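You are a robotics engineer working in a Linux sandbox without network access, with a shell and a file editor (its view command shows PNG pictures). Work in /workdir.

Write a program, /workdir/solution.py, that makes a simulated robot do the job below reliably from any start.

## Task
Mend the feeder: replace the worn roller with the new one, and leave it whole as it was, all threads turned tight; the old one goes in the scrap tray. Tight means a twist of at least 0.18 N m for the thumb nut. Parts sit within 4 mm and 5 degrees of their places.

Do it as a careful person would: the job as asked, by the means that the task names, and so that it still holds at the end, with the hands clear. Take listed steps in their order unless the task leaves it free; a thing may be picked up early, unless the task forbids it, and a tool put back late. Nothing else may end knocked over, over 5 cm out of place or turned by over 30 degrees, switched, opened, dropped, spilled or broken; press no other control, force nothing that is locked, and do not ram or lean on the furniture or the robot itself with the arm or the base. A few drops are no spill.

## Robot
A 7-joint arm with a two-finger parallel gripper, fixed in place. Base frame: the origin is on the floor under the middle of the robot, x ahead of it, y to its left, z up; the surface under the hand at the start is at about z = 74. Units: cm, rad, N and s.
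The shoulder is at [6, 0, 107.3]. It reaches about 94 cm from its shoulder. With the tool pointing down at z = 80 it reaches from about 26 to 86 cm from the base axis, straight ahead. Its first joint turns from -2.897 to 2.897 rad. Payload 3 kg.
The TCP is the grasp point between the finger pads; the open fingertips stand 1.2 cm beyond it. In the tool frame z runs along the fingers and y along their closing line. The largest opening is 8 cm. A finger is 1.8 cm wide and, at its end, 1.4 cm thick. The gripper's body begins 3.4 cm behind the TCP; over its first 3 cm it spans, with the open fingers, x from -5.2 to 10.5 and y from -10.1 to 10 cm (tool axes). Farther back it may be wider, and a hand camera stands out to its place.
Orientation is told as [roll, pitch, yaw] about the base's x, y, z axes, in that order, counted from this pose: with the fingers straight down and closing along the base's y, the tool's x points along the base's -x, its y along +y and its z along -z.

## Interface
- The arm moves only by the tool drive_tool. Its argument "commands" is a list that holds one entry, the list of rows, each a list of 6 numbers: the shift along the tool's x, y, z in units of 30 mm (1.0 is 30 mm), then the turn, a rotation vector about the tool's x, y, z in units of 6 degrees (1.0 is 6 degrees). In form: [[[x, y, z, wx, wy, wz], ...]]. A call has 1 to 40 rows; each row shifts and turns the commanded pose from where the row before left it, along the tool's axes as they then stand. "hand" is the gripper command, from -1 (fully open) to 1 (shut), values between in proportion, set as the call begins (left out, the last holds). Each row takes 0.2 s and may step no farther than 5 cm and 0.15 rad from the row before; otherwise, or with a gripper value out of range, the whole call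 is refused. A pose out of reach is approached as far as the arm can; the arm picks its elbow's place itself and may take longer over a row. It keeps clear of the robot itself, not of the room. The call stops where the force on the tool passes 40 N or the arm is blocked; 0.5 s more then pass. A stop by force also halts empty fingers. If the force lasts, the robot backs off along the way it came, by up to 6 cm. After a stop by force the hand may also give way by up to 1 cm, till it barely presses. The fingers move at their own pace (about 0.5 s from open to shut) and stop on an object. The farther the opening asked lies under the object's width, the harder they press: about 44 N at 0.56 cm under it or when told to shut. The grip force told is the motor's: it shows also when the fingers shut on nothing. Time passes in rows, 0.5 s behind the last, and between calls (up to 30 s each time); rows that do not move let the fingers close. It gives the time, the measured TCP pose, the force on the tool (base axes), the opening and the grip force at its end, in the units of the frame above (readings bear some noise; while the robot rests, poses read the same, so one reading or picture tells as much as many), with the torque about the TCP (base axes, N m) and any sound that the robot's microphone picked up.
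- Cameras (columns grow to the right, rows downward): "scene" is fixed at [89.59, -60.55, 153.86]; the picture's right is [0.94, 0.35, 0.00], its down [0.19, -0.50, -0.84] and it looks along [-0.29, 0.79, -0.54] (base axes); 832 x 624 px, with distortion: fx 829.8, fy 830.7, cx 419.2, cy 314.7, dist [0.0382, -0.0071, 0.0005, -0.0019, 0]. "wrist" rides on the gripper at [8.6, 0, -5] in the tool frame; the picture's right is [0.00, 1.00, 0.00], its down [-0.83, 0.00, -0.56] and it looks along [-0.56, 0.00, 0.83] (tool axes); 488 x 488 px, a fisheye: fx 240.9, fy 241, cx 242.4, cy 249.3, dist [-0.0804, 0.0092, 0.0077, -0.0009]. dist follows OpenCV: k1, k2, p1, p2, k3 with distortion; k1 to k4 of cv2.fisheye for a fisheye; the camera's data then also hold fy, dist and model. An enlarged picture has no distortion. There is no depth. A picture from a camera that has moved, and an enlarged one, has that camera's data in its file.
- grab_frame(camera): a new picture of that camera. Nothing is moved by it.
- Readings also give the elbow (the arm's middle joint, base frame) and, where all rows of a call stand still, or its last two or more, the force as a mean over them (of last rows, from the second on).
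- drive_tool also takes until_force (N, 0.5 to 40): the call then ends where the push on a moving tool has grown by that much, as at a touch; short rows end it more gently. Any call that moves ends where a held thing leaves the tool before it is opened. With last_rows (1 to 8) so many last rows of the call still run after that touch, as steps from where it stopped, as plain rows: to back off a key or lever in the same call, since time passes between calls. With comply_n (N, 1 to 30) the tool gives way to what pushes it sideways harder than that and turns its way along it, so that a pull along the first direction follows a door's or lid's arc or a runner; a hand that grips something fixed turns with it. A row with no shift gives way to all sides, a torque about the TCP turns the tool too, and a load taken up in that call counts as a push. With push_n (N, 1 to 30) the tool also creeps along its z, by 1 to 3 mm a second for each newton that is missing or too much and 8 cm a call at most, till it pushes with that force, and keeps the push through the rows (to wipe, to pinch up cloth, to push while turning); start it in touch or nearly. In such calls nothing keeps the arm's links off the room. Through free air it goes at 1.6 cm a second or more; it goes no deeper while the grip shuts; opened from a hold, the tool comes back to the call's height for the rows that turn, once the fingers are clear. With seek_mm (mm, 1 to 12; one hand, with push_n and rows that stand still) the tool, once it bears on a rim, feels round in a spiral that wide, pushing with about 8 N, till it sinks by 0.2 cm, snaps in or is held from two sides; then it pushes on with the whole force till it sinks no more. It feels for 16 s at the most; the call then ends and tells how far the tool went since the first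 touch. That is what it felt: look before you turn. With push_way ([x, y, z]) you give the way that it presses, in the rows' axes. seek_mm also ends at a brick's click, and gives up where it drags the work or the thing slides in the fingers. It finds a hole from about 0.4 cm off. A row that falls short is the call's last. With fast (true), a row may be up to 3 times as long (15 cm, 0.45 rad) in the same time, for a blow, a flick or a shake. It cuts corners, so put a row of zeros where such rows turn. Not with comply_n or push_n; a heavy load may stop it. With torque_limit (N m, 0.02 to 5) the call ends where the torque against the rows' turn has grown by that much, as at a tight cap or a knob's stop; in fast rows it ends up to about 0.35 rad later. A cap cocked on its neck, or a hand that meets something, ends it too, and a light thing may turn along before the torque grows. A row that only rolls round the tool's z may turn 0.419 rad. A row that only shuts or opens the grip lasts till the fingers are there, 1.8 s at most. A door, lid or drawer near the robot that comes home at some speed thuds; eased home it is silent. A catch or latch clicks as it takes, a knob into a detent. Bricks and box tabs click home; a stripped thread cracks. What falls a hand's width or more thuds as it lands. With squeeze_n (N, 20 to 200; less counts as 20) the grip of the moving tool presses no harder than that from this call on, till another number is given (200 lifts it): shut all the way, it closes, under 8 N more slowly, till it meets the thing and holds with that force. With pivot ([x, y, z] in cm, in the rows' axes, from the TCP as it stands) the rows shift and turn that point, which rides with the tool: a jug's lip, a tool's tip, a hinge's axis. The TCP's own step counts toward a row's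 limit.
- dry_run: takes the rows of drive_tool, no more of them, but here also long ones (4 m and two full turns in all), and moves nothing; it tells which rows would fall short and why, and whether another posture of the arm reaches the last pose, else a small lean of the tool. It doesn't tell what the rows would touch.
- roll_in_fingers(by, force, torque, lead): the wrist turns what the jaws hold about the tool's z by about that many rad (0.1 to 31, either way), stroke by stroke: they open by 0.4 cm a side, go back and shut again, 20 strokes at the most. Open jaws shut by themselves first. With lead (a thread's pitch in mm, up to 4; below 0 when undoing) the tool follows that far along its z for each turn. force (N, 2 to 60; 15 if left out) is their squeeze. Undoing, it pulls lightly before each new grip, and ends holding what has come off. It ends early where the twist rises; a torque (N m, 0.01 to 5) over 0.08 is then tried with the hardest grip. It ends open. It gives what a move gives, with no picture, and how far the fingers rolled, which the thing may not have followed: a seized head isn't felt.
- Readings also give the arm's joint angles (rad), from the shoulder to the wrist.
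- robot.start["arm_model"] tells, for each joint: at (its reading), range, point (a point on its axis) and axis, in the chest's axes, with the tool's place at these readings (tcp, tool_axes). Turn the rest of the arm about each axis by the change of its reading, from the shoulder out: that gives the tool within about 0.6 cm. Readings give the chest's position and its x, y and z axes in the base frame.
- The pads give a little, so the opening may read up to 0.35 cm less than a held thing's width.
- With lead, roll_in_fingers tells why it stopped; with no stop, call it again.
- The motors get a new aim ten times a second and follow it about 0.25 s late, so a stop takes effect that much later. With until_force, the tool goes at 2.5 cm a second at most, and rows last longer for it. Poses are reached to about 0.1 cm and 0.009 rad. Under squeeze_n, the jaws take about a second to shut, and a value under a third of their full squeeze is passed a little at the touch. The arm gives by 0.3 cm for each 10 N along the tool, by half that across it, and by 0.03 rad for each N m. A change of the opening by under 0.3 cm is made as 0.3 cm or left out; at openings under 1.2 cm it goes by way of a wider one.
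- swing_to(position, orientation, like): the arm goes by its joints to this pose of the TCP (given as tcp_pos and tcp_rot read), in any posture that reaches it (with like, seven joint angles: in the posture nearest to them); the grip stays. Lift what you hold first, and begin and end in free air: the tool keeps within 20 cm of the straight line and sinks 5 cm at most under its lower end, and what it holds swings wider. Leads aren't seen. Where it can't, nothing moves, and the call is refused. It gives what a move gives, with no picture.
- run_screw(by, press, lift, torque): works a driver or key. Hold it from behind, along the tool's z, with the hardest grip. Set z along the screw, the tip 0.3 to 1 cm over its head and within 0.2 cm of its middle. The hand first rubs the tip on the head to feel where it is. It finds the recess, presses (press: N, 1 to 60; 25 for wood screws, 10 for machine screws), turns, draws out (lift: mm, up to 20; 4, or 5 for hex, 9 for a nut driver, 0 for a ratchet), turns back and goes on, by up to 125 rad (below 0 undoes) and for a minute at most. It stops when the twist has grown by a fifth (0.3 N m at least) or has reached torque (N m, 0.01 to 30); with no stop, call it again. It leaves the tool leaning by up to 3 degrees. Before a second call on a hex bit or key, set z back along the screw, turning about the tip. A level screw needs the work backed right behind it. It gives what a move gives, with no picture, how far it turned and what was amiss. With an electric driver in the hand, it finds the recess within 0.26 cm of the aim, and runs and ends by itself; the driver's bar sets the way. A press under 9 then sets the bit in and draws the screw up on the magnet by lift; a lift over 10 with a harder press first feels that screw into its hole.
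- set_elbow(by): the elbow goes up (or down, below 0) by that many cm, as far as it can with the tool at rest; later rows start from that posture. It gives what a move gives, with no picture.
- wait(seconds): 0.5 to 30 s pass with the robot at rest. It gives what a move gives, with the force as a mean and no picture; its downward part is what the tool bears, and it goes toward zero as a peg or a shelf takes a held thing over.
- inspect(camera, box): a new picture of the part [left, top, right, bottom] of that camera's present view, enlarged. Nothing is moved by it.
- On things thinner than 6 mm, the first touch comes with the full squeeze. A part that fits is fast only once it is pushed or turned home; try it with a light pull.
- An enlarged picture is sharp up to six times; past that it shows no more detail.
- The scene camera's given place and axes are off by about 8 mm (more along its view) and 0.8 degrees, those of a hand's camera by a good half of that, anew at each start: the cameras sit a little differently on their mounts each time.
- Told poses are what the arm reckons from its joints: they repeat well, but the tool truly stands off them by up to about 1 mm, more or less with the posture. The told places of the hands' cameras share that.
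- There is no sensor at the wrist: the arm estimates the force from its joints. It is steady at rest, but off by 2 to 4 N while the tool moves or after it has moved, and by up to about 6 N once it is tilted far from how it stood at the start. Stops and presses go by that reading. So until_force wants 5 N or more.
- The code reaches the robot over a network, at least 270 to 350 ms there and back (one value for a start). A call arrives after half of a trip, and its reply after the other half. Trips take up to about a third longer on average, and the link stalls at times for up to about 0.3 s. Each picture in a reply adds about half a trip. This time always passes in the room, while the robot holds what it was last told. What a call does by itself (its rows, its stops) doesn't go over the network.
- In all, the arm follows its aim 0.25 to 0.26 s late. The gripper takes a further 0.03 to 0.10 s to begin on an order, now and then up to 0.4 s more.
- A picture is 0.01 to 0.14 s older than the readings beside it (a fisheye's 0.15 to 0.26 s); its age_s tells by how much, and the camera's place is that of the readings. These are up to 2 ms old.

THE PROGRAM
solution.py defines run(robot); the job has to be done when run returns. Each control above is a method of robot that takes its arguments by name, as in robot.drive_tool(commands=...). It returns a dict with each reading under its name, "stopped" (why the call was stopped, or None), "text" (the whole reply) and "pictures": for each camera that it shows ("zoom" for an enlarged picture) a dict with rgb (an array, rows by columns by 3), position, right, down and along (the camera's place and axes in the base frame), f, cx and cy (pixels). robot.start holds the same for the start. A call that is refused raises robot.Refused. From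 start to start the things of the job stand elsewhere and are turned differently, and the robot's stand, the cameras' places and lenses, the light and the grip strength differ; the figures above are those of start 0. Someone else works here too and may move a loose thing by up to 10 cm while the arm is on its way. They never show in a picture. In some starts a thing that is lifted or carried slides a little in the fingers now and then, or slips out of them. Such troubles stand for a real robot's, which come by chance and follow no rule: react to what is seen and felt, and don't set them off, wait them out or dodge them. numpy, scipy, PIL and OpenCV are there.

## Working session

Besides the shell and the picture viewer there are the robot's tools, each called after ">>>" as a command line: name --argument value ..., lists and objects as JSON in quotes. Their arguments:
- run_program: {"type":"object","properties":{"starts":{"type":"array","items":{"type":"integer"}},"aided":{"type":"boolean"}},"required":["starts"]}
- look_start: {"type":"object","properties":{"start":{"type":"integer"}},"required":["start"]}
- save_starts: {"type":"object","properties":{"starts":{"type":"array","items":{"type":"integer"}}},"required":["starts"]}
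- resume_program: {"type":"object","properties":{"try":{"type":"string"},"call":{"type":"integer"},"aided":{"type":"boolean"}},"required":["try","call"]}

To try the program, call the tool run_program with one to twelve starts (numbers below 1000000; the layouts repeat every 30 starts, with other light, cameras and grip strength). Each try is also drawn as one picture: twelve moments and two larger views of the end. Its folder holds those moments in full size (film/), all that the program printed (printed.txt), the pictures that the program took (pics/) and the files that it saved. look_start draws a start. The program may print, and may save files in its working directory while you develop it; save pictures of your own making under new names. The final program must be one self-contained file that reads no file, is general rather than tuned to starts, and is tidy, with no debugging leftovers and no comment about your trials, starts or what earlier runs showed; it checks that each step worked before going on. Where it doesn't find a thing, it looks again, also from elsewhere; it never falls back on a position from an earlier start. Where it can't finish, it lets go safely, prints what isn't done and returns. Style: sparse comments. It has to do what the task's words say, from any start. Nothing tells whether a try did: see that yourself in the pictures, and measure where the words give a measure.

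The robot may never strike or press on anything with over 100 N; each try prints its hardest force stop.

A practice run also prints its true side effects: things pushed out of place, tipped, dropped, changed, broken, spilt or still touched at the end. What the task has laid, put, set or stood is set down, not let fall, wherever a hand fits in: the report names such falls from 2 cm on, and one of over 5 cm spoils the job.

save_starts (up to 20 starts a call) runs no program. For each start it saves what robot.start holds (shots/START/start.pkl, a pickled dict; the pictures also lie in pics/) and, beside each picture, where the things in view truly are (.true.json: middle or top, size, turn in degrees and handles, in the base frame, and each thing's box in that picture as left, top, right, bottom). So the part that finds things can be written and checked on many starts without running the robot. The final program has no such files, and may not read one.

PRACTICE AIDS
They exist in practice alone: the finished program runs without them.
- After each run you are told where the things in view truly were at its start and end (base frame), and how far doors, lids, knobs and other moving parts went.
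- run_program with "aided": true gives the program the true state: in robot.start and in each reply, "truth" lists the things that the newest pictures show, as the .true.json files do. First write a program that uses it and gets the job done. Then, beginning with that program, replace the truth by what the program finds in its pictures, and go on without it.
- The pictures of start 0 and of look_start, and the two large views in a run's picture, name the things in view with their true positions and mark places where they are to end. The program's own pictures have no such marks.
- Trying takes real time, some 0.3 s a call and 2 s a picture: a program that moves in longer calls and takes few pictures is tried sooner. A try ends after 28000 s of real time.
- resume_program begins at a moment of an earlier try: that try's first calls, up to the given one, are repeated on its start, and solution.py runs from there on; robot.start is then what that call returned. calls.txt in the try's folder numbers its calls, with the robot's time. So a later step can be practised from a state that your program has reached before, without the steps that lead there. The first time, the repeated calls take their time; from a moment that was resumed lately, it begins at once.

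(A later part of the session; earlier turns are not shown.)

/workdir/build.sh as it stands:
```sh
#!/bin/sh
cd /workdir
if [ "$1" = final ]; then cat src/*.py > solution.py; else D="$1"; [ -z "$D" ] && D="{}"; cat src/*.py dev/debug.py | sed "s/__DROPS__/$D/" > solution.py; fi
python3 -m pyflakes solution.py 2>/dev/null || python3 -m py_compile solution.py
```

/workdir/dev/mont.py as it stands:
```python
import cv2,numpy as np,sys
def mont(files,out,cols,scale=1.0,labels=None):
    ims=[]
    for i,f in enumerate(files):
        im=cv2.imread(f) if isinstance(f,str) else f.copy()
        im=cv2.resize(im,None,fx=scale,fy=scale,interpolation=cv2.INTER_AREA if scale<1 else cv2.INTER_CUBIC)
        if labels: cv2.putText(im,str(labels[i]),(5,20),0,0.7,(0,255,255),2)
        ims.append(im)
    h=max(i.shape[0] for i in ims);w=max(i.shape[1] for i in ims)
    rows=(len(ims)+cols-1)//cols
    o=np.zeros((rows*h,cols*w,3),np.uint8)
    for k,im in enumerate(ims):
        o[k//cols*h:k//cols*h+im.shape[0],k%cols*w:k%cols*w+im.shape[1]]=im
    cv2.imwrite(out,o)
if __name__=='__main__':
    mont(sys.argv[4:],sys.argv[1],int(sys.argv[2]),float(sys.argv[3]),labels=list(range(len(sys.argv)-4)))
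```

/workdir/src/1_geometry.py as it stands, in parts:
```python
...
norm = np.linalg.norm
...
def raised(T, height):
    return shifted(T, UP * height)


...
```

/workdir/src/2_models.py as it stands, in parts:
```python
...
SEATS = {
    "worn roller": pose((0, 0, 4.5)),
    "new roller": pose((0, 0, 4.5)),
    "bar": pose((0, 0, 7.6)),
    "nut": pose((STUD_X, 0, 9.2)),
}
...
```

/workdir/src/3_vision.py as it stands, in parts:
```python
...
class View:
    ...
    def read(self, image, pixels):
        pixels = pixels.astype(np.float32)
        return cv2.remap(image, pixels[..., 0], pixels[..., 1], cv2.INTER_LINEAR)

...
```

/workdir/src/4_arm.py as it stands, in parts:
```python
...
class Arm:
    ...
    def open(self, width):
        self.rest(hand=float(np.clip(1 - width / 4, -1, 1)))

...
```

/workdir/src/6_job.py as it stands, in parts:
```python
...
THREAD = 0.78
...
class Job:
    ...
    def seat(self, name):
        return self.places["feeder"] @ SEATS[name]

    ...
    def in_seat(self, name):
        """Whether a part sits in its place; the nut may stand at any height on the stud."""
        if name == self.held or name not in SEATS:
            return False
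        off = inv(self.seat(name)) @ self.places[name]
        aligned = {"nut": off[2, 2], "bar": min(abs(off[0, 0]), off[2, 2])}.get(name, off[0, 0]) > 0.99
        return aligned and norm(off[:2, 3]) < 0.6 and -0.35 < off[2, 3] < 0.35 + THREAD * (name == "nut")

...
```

```bash
cd /workdir && cat dev/debug.py dev/lib.py dev/show.py; ls runs | tail -15; cat runs/023_start16/log.txt
```

```text
# ==== DEBUG (dev only)
import pickle as _pk, time as _tm, traceback as _tb, builtins as _bi
_LOG=open('log.txt','w'); _J={}; _N=[0]; _TR={}
_DROPS=__DROPS__
np.set_printoptions(suppress=True,linewidth=220,precision=2)
def _log(*a):
    _LOG.write(' '.join(str(x) for x in a)+'\n'); _LOG.flush()
def _rel(T):
    if T is None: return 'None'
    F=_J['j'].places.get('feeder',np.eye(4)); E=inv(F)@T
    return f"{E[:3,3]} x{E[:3,0]} z{E[:3,2]}"
def _rt(T):
    F=_J['j'].places.get('feeder',np.eye(4)); p=posture(T)
    return f"{(inv(F)@T)[:3,3]} lean {np.degrees(norm(p[3:6])):.0f} w {p[6]:.2f}"
def _truth(n):
    t=_TR.get({'nut':'thumb nut','bar':'pressure bar','tray':'scrap tray','cradle':'roller cradle'}.get(n,n))
    if not t: return ''
    F=_J['j'].places['feeder']
    return f"TRUE {carry(inv(F),t['centre'])} yaw {t['yaw']-np.degrees(heading(F)):.0f} tilt {t.get('tilt')} z {t.get('foot_top_z')}"
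class _Rob:
    def __init__(s,r):
        s.r=r; s.start=r.start; s.Refused=r.Refused; s.n=0; s.drops=dict(_DROPS)
        s.rng=np.random.default_rng(int(r.start['pictures']['wrist']['rgb'].astype(int).sum()))
    def __getattr__(s,name):
        f=getattr(s.r,name)
        def g(**k):
            j=_J['j']
            if name=='drive_tool' and j.held and 'hand' not in k and s.drops.get(j.held,0)>0:
                rows=k['commands'][0]; L=np.cumsum([3*norm(x[:3]) for x in rows]); at=s.rng.exponential(s.drops['mean'])
                if at<L[-1]:
                    i=int(np.searchsorted(L,at)); s.drops[j.held]-=1
                    if i: g0=f(**{**k,'commands':[rows[:i]]}); s.n+=1
                    f(commands=[rows[i:i+2]],hand=float(max(1-(j.arm.width+1.0)/4,-1))); s.n+=1
                    _log('INJECT drop',j.held); k=dict(commands=[[[0.0]*6]*3],hand=1.0)
            s.n+=1; r=f(**k)
            for t in r.get('truth',[]):
                if 'centre' in t: _TR[t['name']]=t
            if name=='grab_frame':
                _N[0]=s.n
                _pk.dump(dict(pictures=r['pictures'],mount=j.mount.copy(),pose=j.arm.pose,width=j.arm.width,places=dict(j.places),held=j.held,grasp=None if j.grasp is None else tuple(j.grasp),truth=r.get('truth',[])),open(f'v{s.n:03d}.pkl','wb'))
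                _log(f'  #{s.n} pic',k['camera'])
            else:
                T=pose(r["tcp_pos"], Rotation.from_euler("xyz", r["tcp_rot"]).as_rotvec()) @ DOWN
                o={a:round(b,2) for a,b in k.items() if a in('hand','until_force','by')}
                extra=[l for l in r['text'].splitlines() if l.startswith(('sound','stops so','fingers rolled','heard'))]
                _log(f"  #{s.n} t{r['time_s']} {name[:5]} {len(k['commands'][0]) if 'commands' in k else ''} {o or ''} -> {_rt(T)} F{r['contact_force']} Mz {r['moment'][2]} w{r['gripper_width']} g{r['grasp_force']} {(r['stopped'] or '')[:60]} {extra or ''}")
            return r
        return g
def _wrap(cls,name,show=None):
    f=getattr(cls,name)
    def g(self,*a,**k):
        _log(f'{name}',*[x for x in a if isinstance(x,str)]) if show is None else None
        r=f(self,*a,**k)
        if show: _log(f'{name}',show(self,r,*a))
        return r
    setattr(cls,name,g)
for _n in 'survey pick park bring set_down unscrew take_off scrap refit screw_on withdraw lift let_go take_stock lose'.split(): _wrap(Job,_n)
_fit=fit; _LAST={}
def fit(*a,**k):
    r=_fit(*a,**k); _LAST['fit']=r; _LAST.setdefault('all',[]).append(round(float(r[1]),2)); return r
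def _shares():
    a=_LAST['all']; return f"{a[0]} best {max(a)} of {len(a)}"
_feel=Job.feel
def _f(s): _LAST['all']=[]; return _feel(s)
Job.feel=_f
_res=resemblance
def resemblance(view,name,T,things):
    r=_res(view,name,T,things); _LAST['res']=r; return r
_chk=Job.check
def _c(s,name,view,*a):
    _LAST['fit']=(None,-1); _LAST['res']=-1; sh=shown(view,name,s.places[name],s.things(name)); _chk(s,name,view,*a)
    _log(f"check {name} shown {sh:.2f} share {_LAST['fit'][1]:.2f} res {_LAST['res']:.2f} {_rel(_LAST['fit'][0])} {'LOST' if name in s.lost else ''} {_truth(name)}")
Job.check=_c
_sus=suspects
def suspects(views,name,F,*a):
    t=_tm.time(); r=_sus(views,name,F,*a); _log('suspects',name,str(carry(inv(F),r)).replace('\n',''),f'{_tm.time()-t:.1f}s',_truth(name)); return r
_loc=locate
def locate(views,name,point,*a):
    t=_tm.time(); _LAST['all']=[0]; r=_loc(views,name,point,*a); _log('locate',name,len(views),'views',_rel(r),_shares(),f'{_tm.time()-t:.1f}s',_truth(name)); return r
_wrap(Job,'calibrate',lambda s,r,*a:f"share {r:.2f} F {s.places['feeder'][:3,3]} {np.degrees(heading(s.places['feeder'])):.2f} mount {s.mount[:3,3]} {np.degrees(turn_of(s.mount))}")
_wrap(Job,'search',lambda s,r,n,*a:f"{n} {r} {_rel(s.places[n]) if r else ''} {_truth(n)}")
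_wrap(Job,'feel',lambda s,r,*a:f"{s.held} share {_shares()} tool-in-thing {s.grasp.tool[:3,3]} z{s.grasp.tool[:3,2]} at {_rel(s.places[s.held])}")
_wrap(Job,'tighten',lambda s,r,*a:f"{r:.2f}")
_wrap(Job,'nut_height',lambda s,r,*a:f"{r:.2f}")
_bg=best_grasp
def best_grasp(arm,name,*a):
    t=_tm.time(); r=_bg(arm,name,*a)
    _log('plan',name,None if r is None else f"cost {r[0].cost:.1f} at {r[0].tool[:3,3]} z {r[0].tool[:3,2]} open {r[0].opening:.1f} tool {_rt(r[1])}",f'{_tm.time()-t:.1f}s'); return r
_init=Job.__init__
def _i(s,r): _J['j']=s; _init(s,r)
Job.__init__=_i
def print(*a): _bi.print(*a); _log('PRINT',*a)
_run=run
def run(robot):
    try: _run(_Rob(robot))
    except Exception: _log(_tb.format_exc()); raise
import glob,pickle,sys,os,re,time
for f in sorted(glob.glob('/workdir/src/*.py')): exec(compile(open(f).read(),f,'exec'))
sys.path.insert(0,'/workdir/dev')
from mont import mont
CAM=np.eye(4); CAM[:3]=np.c_[[0,1,0],[-0.8269,0,-0.5622],[-0.5622,0,0.8269],[8.55,0,-5.0]]
def ldview(f,mount=None,width=8.0):
    r=pickle.load(open(f,'rb')); p=list(r['pictures'].values())[0]
    v=View(p,mount); v.truth={t['name']:t for t in r.get('truth',[]) if 'centre' in t}
    if 'wrist' in r['pictures']: v.cover=[(hand_parts(width),v.told@inv(CAM))]
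    return v
def true_feeder(t):
    c=np.array(t['centre'][:2]); y=rad(t['yaw']); Rm=np.array([[np.cos(y),np.sin(y)],[-np.sin(y),np.cos(y)]])
    q=np.round(Rm@c*2)/2; c2=Rm.T@q
    assert norm(c2-c)<0.1,(c,c2)
    return on_bench(*c2,y)
def placed(parts,T):
    return [Part(carry(T,p.corners),p.colour,p.weight) for p in parts]
def draw(view,things,scale=3,crop=None,matches=False):
    im=cv2.resize(view.lens['rgb'][:,:,::-1],None,fx=scale,fy=scale,interpolation=cv2.INTER_CUBIC)
    for parts,T in things:
        eye=carry(inv(T),view.camera[:3,3])
        for p in parts:
            pts,_=p.outline(eye,2.0/view.lens['f'])
            if not len(pts): continue
            w=carry(T,pts); ok=~view.hidden(w,things,p)
            for x,y in view.project(w[ok]): cv2.circle(im,(int((x+.5)*scale*16-8),int((y+.5)*scale*16-8)),12,(255,0,255),-1,cv2.LINE_AA,4)
    if crop is not None: im=im[int(crop[1]*scale):int(crop[3]*scale),int(crop[0]*scale):int(crop[2]*scale)]
    return im
def whole(): return WHOLE_FEEDER
np.set_printoptions(suppress=True,linewidth=200)
def ldv(run,n):
    d=pickle.load(open(glob.glob(f'/workdir/runs/{run}/v{n:03d}.pkl')[0],'rb')); p=list(d['pictures'].values())[0]
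    v=View(p,d['mount'],[(hand_parts(round(d['width'],1)),d['pose'])]) if 'wrist' in d['pictures'] else View(p)
    v.d=d; v.places=d['places']; v.things=lambda *w:[(SOLIDS[k],T) for k,T in d['places'].items() if k not in w]
    return v
def show(items,cols=3,scale=1.3,over=True,out='/workdir/dev/m.png'):
    ims=[]
    for run,n in items:
        v=ldv(run,n); ims.append(draw(v,[(MODELS[k],T) for k,T in v.places.items()] if over else [],scale))
    mont(ims,out,cols,labels=[f'{r[-9:]} {n}' for r,n in items])
exec(open('/workdir/dev/lib.py').read())
a=sys.argv[1:]; over=True; scale=1.1; items=[]
for x in a:
    if x=='raw': over=False
    elif x.startswith('x'): scale=float(x[1:])
    elif '_' in x: run=x
    else: items.append((run,int(x)))
show(items,cols=max(1,min(len(items),int(1700/(488*scale)))),scale=scale,over=over)
022_start19
022_start20
022_start7
023_start10
023_start16
023_start21
023_start22
023_start23
023_start24
023_start25
023_start26
023_start27
023_start28
023_start29
023_start3
survey
  #1 pic scene
  #2 t5.1 drive 13  -> [ 65.01   6.91 110.97] lean 0 w -0.89 F[-1.6, -0.2, -1.3] Mz -0.03 w8.0 g0.1  
  #3 pic wrist
calibrate share 0.75 F [71.1   0.17 74.  ] -89.96 mount [-0.04  0.09 -0.26] [-0.28 -0.18 -0.08]
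  #4 t8.6 drive 5  -> [-0.07  1.01 20.04] lean 0 w -0.79 F[-1.0, 1.0, 0.6] Mz -0.08 w8.0 g0.1  
  #5 pic wrist
calibrate share 0.78 F [71.21  0.27 74.  ] -89.92 mount [-0.02  0.15 -0.32] [-0.38 -0.06  0.03]
  #6 t12.4 drive 10  -> [-7.93  0.01 18.98] lean 0 w -1.86 F[-0.1, 0.3, 0.9] Mz 0.06 w8.0 g0.1  
  #7 pic wrist
calibrate share 0.78 F [71.44  0.02 74.  ] -90.05 mount [-0.28  0.32 -0.19] [-0.41 -0.07  0.17]
  #8 t18.7 drive 22  -> [ 0.06 -0.03 16.98] lean 0 w 0.79 F[0.8, 2.9, 0.3] Mz -0.04 w8.0 g0.1  
  #9 pic wrist
calibrate share 0.82 F [71.4  0.  74. ] -90.00 mount [-0.38  0.31 -0.2 ] [-0.36  0.08  0.12]
  #10 t22.7 drive 9  -> [ 8.75  0.04 14.06] lean 0 w 1.69 F[1.1, -0.2, 1.0] Mz 0.04 w8.0 g0.0  
  #11 pic wrist
calibrate share 0.81 F [71.39  0.02 74.  ] -90.01 mount [-0.37  0.3  -0.18] [-0.36  0.11  0.11]
  #12 t29.9 drive 25  -> [ 8.86  0.05 14.02] lean 0 w -1.45 F[0.5, 1.6, 1.1] Mz -0.03 w8.0 g0.1  
  #13 pic wrist
calibrate share 0.80 F [71.39  0.03 74.  ] -90.05 mount [-0.38  0.31 -0.18] [-0.35  0.11  0.16]
  #14 t35.0 drive 13  -> [ 8.92  0.07 12.97] lean 0 w 0.13 F[-1.0, 2.4, 1.2] Mz 0.13 w8.0 g0.2  
  #15 pic wrist
calibrate share 0.81 F [71.39  0.04 74.  ] -90.05 mount [-0.38  0.31 -0.17] [-0.33  0.11  0.16]
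calibrate share 0.81 F [71.39  0.04 74.  ] -90.04 mount [-0.38  0.31 -0.17] [-0.34  0.11  0.16]
take_stock
  #16 t41.1 drive 10  -> [-4.07 -4.94 36.96] lean 0 w -0.85 F[1.1, 1.5, 0.4] Mz -0.01 w8.0 g0.0  
  #17 pic wrist
  #18 t42.8 drive 1  -> [-4.02 -5.03 36.97] lean 0 w -0.85 F[0.3, 1.4, -0.2] Mz 0.13 w8.0 g0.0  
  #19 pic wrist
search tray True [24.11 -5.97  0.  ] x[-1.   -0.02 -0.  ] z[-0. -0.  1.] 
  #20 t44.6 drive 1  -> [-3.99 -4.98 37.  ] lean 0 w -0.85 F[-1.2, 2.9, 0.5] Mz 0.1 w8.0 g0.1  
  #21 pic wrist
search cradle True [-23.52 -10.66  -0.  ] x[-1.   -0.08 -0.  ] z[-0. -0.  1.] 
  #22 t46.8 drive 1  -> [-3.94 -5.   36.99] lean 0 w -0.85 F[-1.4, 3.0, 0.2] Mz 0.12 w8.0 g0.2  
  #23 pic wrist
  #24 t50.5 drive 11  -> [14.   -4.93 30.12] lean 0 w 0.13 F[0.3, 3.7, 1.8] Mz -0.01 w8.0 g0.0  
  #25 pic wrist
  #26 t55.7 drive 19  -> [-18.02  -4.86  30.  ] lean 0 w -1.58 F[0.2, 0.7, 0.9] Mz -0.01 w8.0 g0.0  
  #27 pic wrist
suspects new roller [[-30.1  10.4   2.6] [  7.7  16.7   7.5]] 0.5s 
Traceback (most recent call last):
  File "solution.py", line 1562, in run
    try: _run(_Rob(robot))
         ~~~~^^^^^^^^^^^^^
  File "solution.py", line 1455, in run
    job.take_stock()
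    ~~~~~~~~~~~~~~^^
  File "solution.py", line 1520, in g
    r=f(self,*a,**k)
  File "solution.py", line 1109, in take_stock
    self.find_lost()
    ~~~~~~~~~~~~~~^^
  File "solution.py", line 1091, in find_lost
    if self.search(name):
       ~~~~~~~~~~~^^^^^^
  File "solution.py", line 1520, in g
    r=f(self,*a,**k)
  File "solution.py", line 1070, in search
    T = self.examine(name, views, visited) if len(views) >= 3 else None
        ~~~~~~~~~~~~^^^^^^^^^^^^^^^^^^^^^^
  File "solution.py", line 1083, in examine
    seated = [raised(self.seat(name), THREAD * (name == "nut"))] * (norm(point - self.seat(name)[:3, 3]) < 4)
             ~~~~~~~~~~~~~~~~~~~~~~~~~~~~~~~~~~~~~~~~~~~~~~~~~~~~^~~~~~~~~~~~~~~~~~~~~~~~~~~~~~~~~~~~~~~~~~~~
TypeError: can't multiply sequence by non-int of type 'numpy.bool'
```

```bash
cd /workdir && python3 - <<'E'
p='src/6_job.py'; s=open(p).read()
s=s.replace('''                seated = [raised(self.seat(name), THREAD * (name == "nut"))] * (norm(point - self.seat(name)[:3, 3]) < 4)
''','''                seat = raised(self.seat(name), THREAD * (name == "nut"))
                seated = [seat] if norm(point - seat[:3, 3]) < 4 else []
''')
s=s.replace('''        if name == self.held or name not in SEATS:
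            return False''','''        if name == self.held or name not in SEATS or name not in self.places:
            return False''')
open(p,'w').write(s)
E
./build.sh; grep -h -E "^search|^suspects" runs/023_*/log.txt
```

```text
search tray True [26.99  4.37 -0.  ] x[-0.97 -0.22  0.  ] z[ 0. -0.  1.] 
search cradle True [-16.41  -8.65  -0.  ] x[-0.98  0.18  0.  ] z[ 0. -0.  1.] 
suspects new roller [[-30.1  16.    2.6] [  0.7  18.8   6.8]] 0.1s 
search tray True [24.11 -5.97  0.  ] x[-1.   -0.02 -0.  ] z[-0. -0.  1.] 
search cradle True [-23.52 -10.66  -0.  ] x[-1.   -0.08 -0.  ] z[-0. -0.  1.] 
suspects new roller [[-30.1  10.4   2.6] [  7.7  16.7   7.5]] 0.5s 
search tray True [25.44  0.61 -0.  ] x[-1.    0.01  0.  ] z[ 0. -0.  1.] 
search cradle True [-26.05   1.8    0.  ] x[-0.99  0.14  0.  ] z[ 0. -0.  1.] 
suspects new roller [[-12.6   6.2   2.6] [  9.1  14.6   7.5]] 0.1s 
search tray True [26.64 13.6  -0.  ] x[-0.99 -0.15  0.  ] z[ 0. -0.  1.] 
search cradle True [-21.52  -3.63   0.  ] x[-0.88 -0.47  0.  ] z[ 0. -0.  1.] 
suspects new roller [[-10.5 -16.2   2.6] [ -8.4  16.7   7.5]] 0.3s 
search tray True [27.66 -4.32  0.  ] x[-0.96 -0.27  0.  ] z[-0.  0.  1.] 
search cradle True [-27.03  -5.9    0.  ] x[-1.    0.03 -0.  ] z[-0.  0.  1.] 
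suspects new roller [[-14.    2.    2.6] [ -4.9  18.1   6.8]] 0.4s 
search tray True [21.92  3.44  0.  ] x[-0.99 -0.11 -0.  ] z[-0.  0.  1.] 
search cradle True [-25.01  -0.65  -0.  ] x[-1.   -0.02 -0.  ] z[-0.  0.  1.] 
suspects new roller [[ -9.8 -21.1   2.6] [  3.5  18.8   6.8]] 0.1s 
search tray True [20.35 -7.51  0.  ] x[-0.89  0.46  0.  ] z[-0. -0.  1.] 
search cradle True [-21.28  -1.92  -0.  ] x[-0.99  0.1  -0.  ] z[-0. -0.  1.] 
suspects new roller [[-21.7  -7.1   2.6] [  6.3  16.    6.8]] 0.5s 
search tray True [25.74 -7.56  0.  ] x[ 1.   -0.04  0.  ] z[-0. -0.  1.] 
search cradle True [-26.97  -5.89  -0.  ] x[1.   0.05 0.  ] z[-0. -0.  1.] 
suspects new roller [[  4.9 -10.6   2.6] [ -4.2  16.7   7.5]] 0.1s 
search tray True [23.04  2.43  0.  ] x[-0.99 -0.15 -0.  ] z[-0. -0.  1.] 
search cradle True [-27.07  -1.29  -0.  ] x[-1.    0.06 -0.  ] z[-0. -0.  1.] 
suspects new roller [[ -9.1 -10.6   2.6] [  0.   17.4   7.5]] 0.2s 
search tray True [25.18 -5.51  0.  ] x[-0.87  0.49 -0.  ] z[-0. -0.  1.] 
search cradle True [-23.19  -2.59  -0.  ] x[-0.81  0.58  0.  ] z[-0. -0.  1.] 
suspects new roller [[-30.1  11.1   2.6] [  1.4  16.    7.5]] 0.3s 
search tray True [22.3  -6.33 -0.  ] x[-0.96  0.27  0.  ] z[-0. -0.  1.] 
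search cradle True [-24.8    5.99   0.  ] x[-0.99  0.15  0.  ] z[-0. -0.  1.] 
suspects new roller [[-23.1  -9.2   2.6] [ -8.4  16.    6.8]] 0.3s 
search tray True [30.71  2.48  0.  ] x[-0.86 -0.51 -0.  ] z[-0. -0.  1.] 
search cradle True [-28.96   3.24  -0.  ] x[-0.94  0.35 -0.  ] z[-0. -0.  1.] 
suspects new roller [[-14.    5.5   2.6] [ -1.4  19.5   6.8]] 0.3s 
```

>>> run_program --starts '[16]' --aided true

```text
start 16: the program ran to its end; ended at 696 s after 227 calls; force stops 0; side effects: none; picture: runs/024_start16/film.png
truly, at the start (base frame, cm): new roller middle [81.8, 29.5, 76.0], turned -107.0 degrees; pressure bar middle [71.5, 0.0, 82.5], turned -90.0 degrees; thumb nut middle [71.5, -8.8, 83.2], turned -90.0 degrees; worn roller middle [71.5, -0.5, 78.5], turned -90.0 degrees; scrap tray top [65.5, -24.0, 74.4], turned -88.0 degrees
truly, at the end (base frame, cm): new roller middle [81.8, 29.5, 76.0], turned -107.0 degrees; pressure bar middle [50.5, 9.0, 75.6], turned -90.0 degrees; thumb nut middle [58.4, -6.0, 74.9], turned 84.0 degrees; worn roller middle [65.9, -24.2, 76.4], turned -88.0 degrees; scrap tray top [65.5, -24.0, 74.4], turned -88.0 degrees; roller cradle middle [60.8, 23.3, 75.8], turned -85.0 degrees; leaflet middle [94.9, -9.8, 87.3], turned -98.0 degrees
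Trying to lay the worn roller in the scrap tray: the arm was stopped on its way.
Trying to lay the worn roller in the scrap tray: the arm was stopped on its way.
Trying to lay the worn roller in the scrap tray: the arm was stopped on its way.
Trying to lay the worn roller in the scrap tray: the arm was stopped on its way.
Trying to lay the worn roller in the scrap tray: the arm was stopped on its way.
Trying to lay the worn roller in the scrap tray: the arm was stopped on its way.
Not done: lay the worn roller in the scrap tray; fit the new roller; put the pressure bar back; screw the thumb nut on tight.
```

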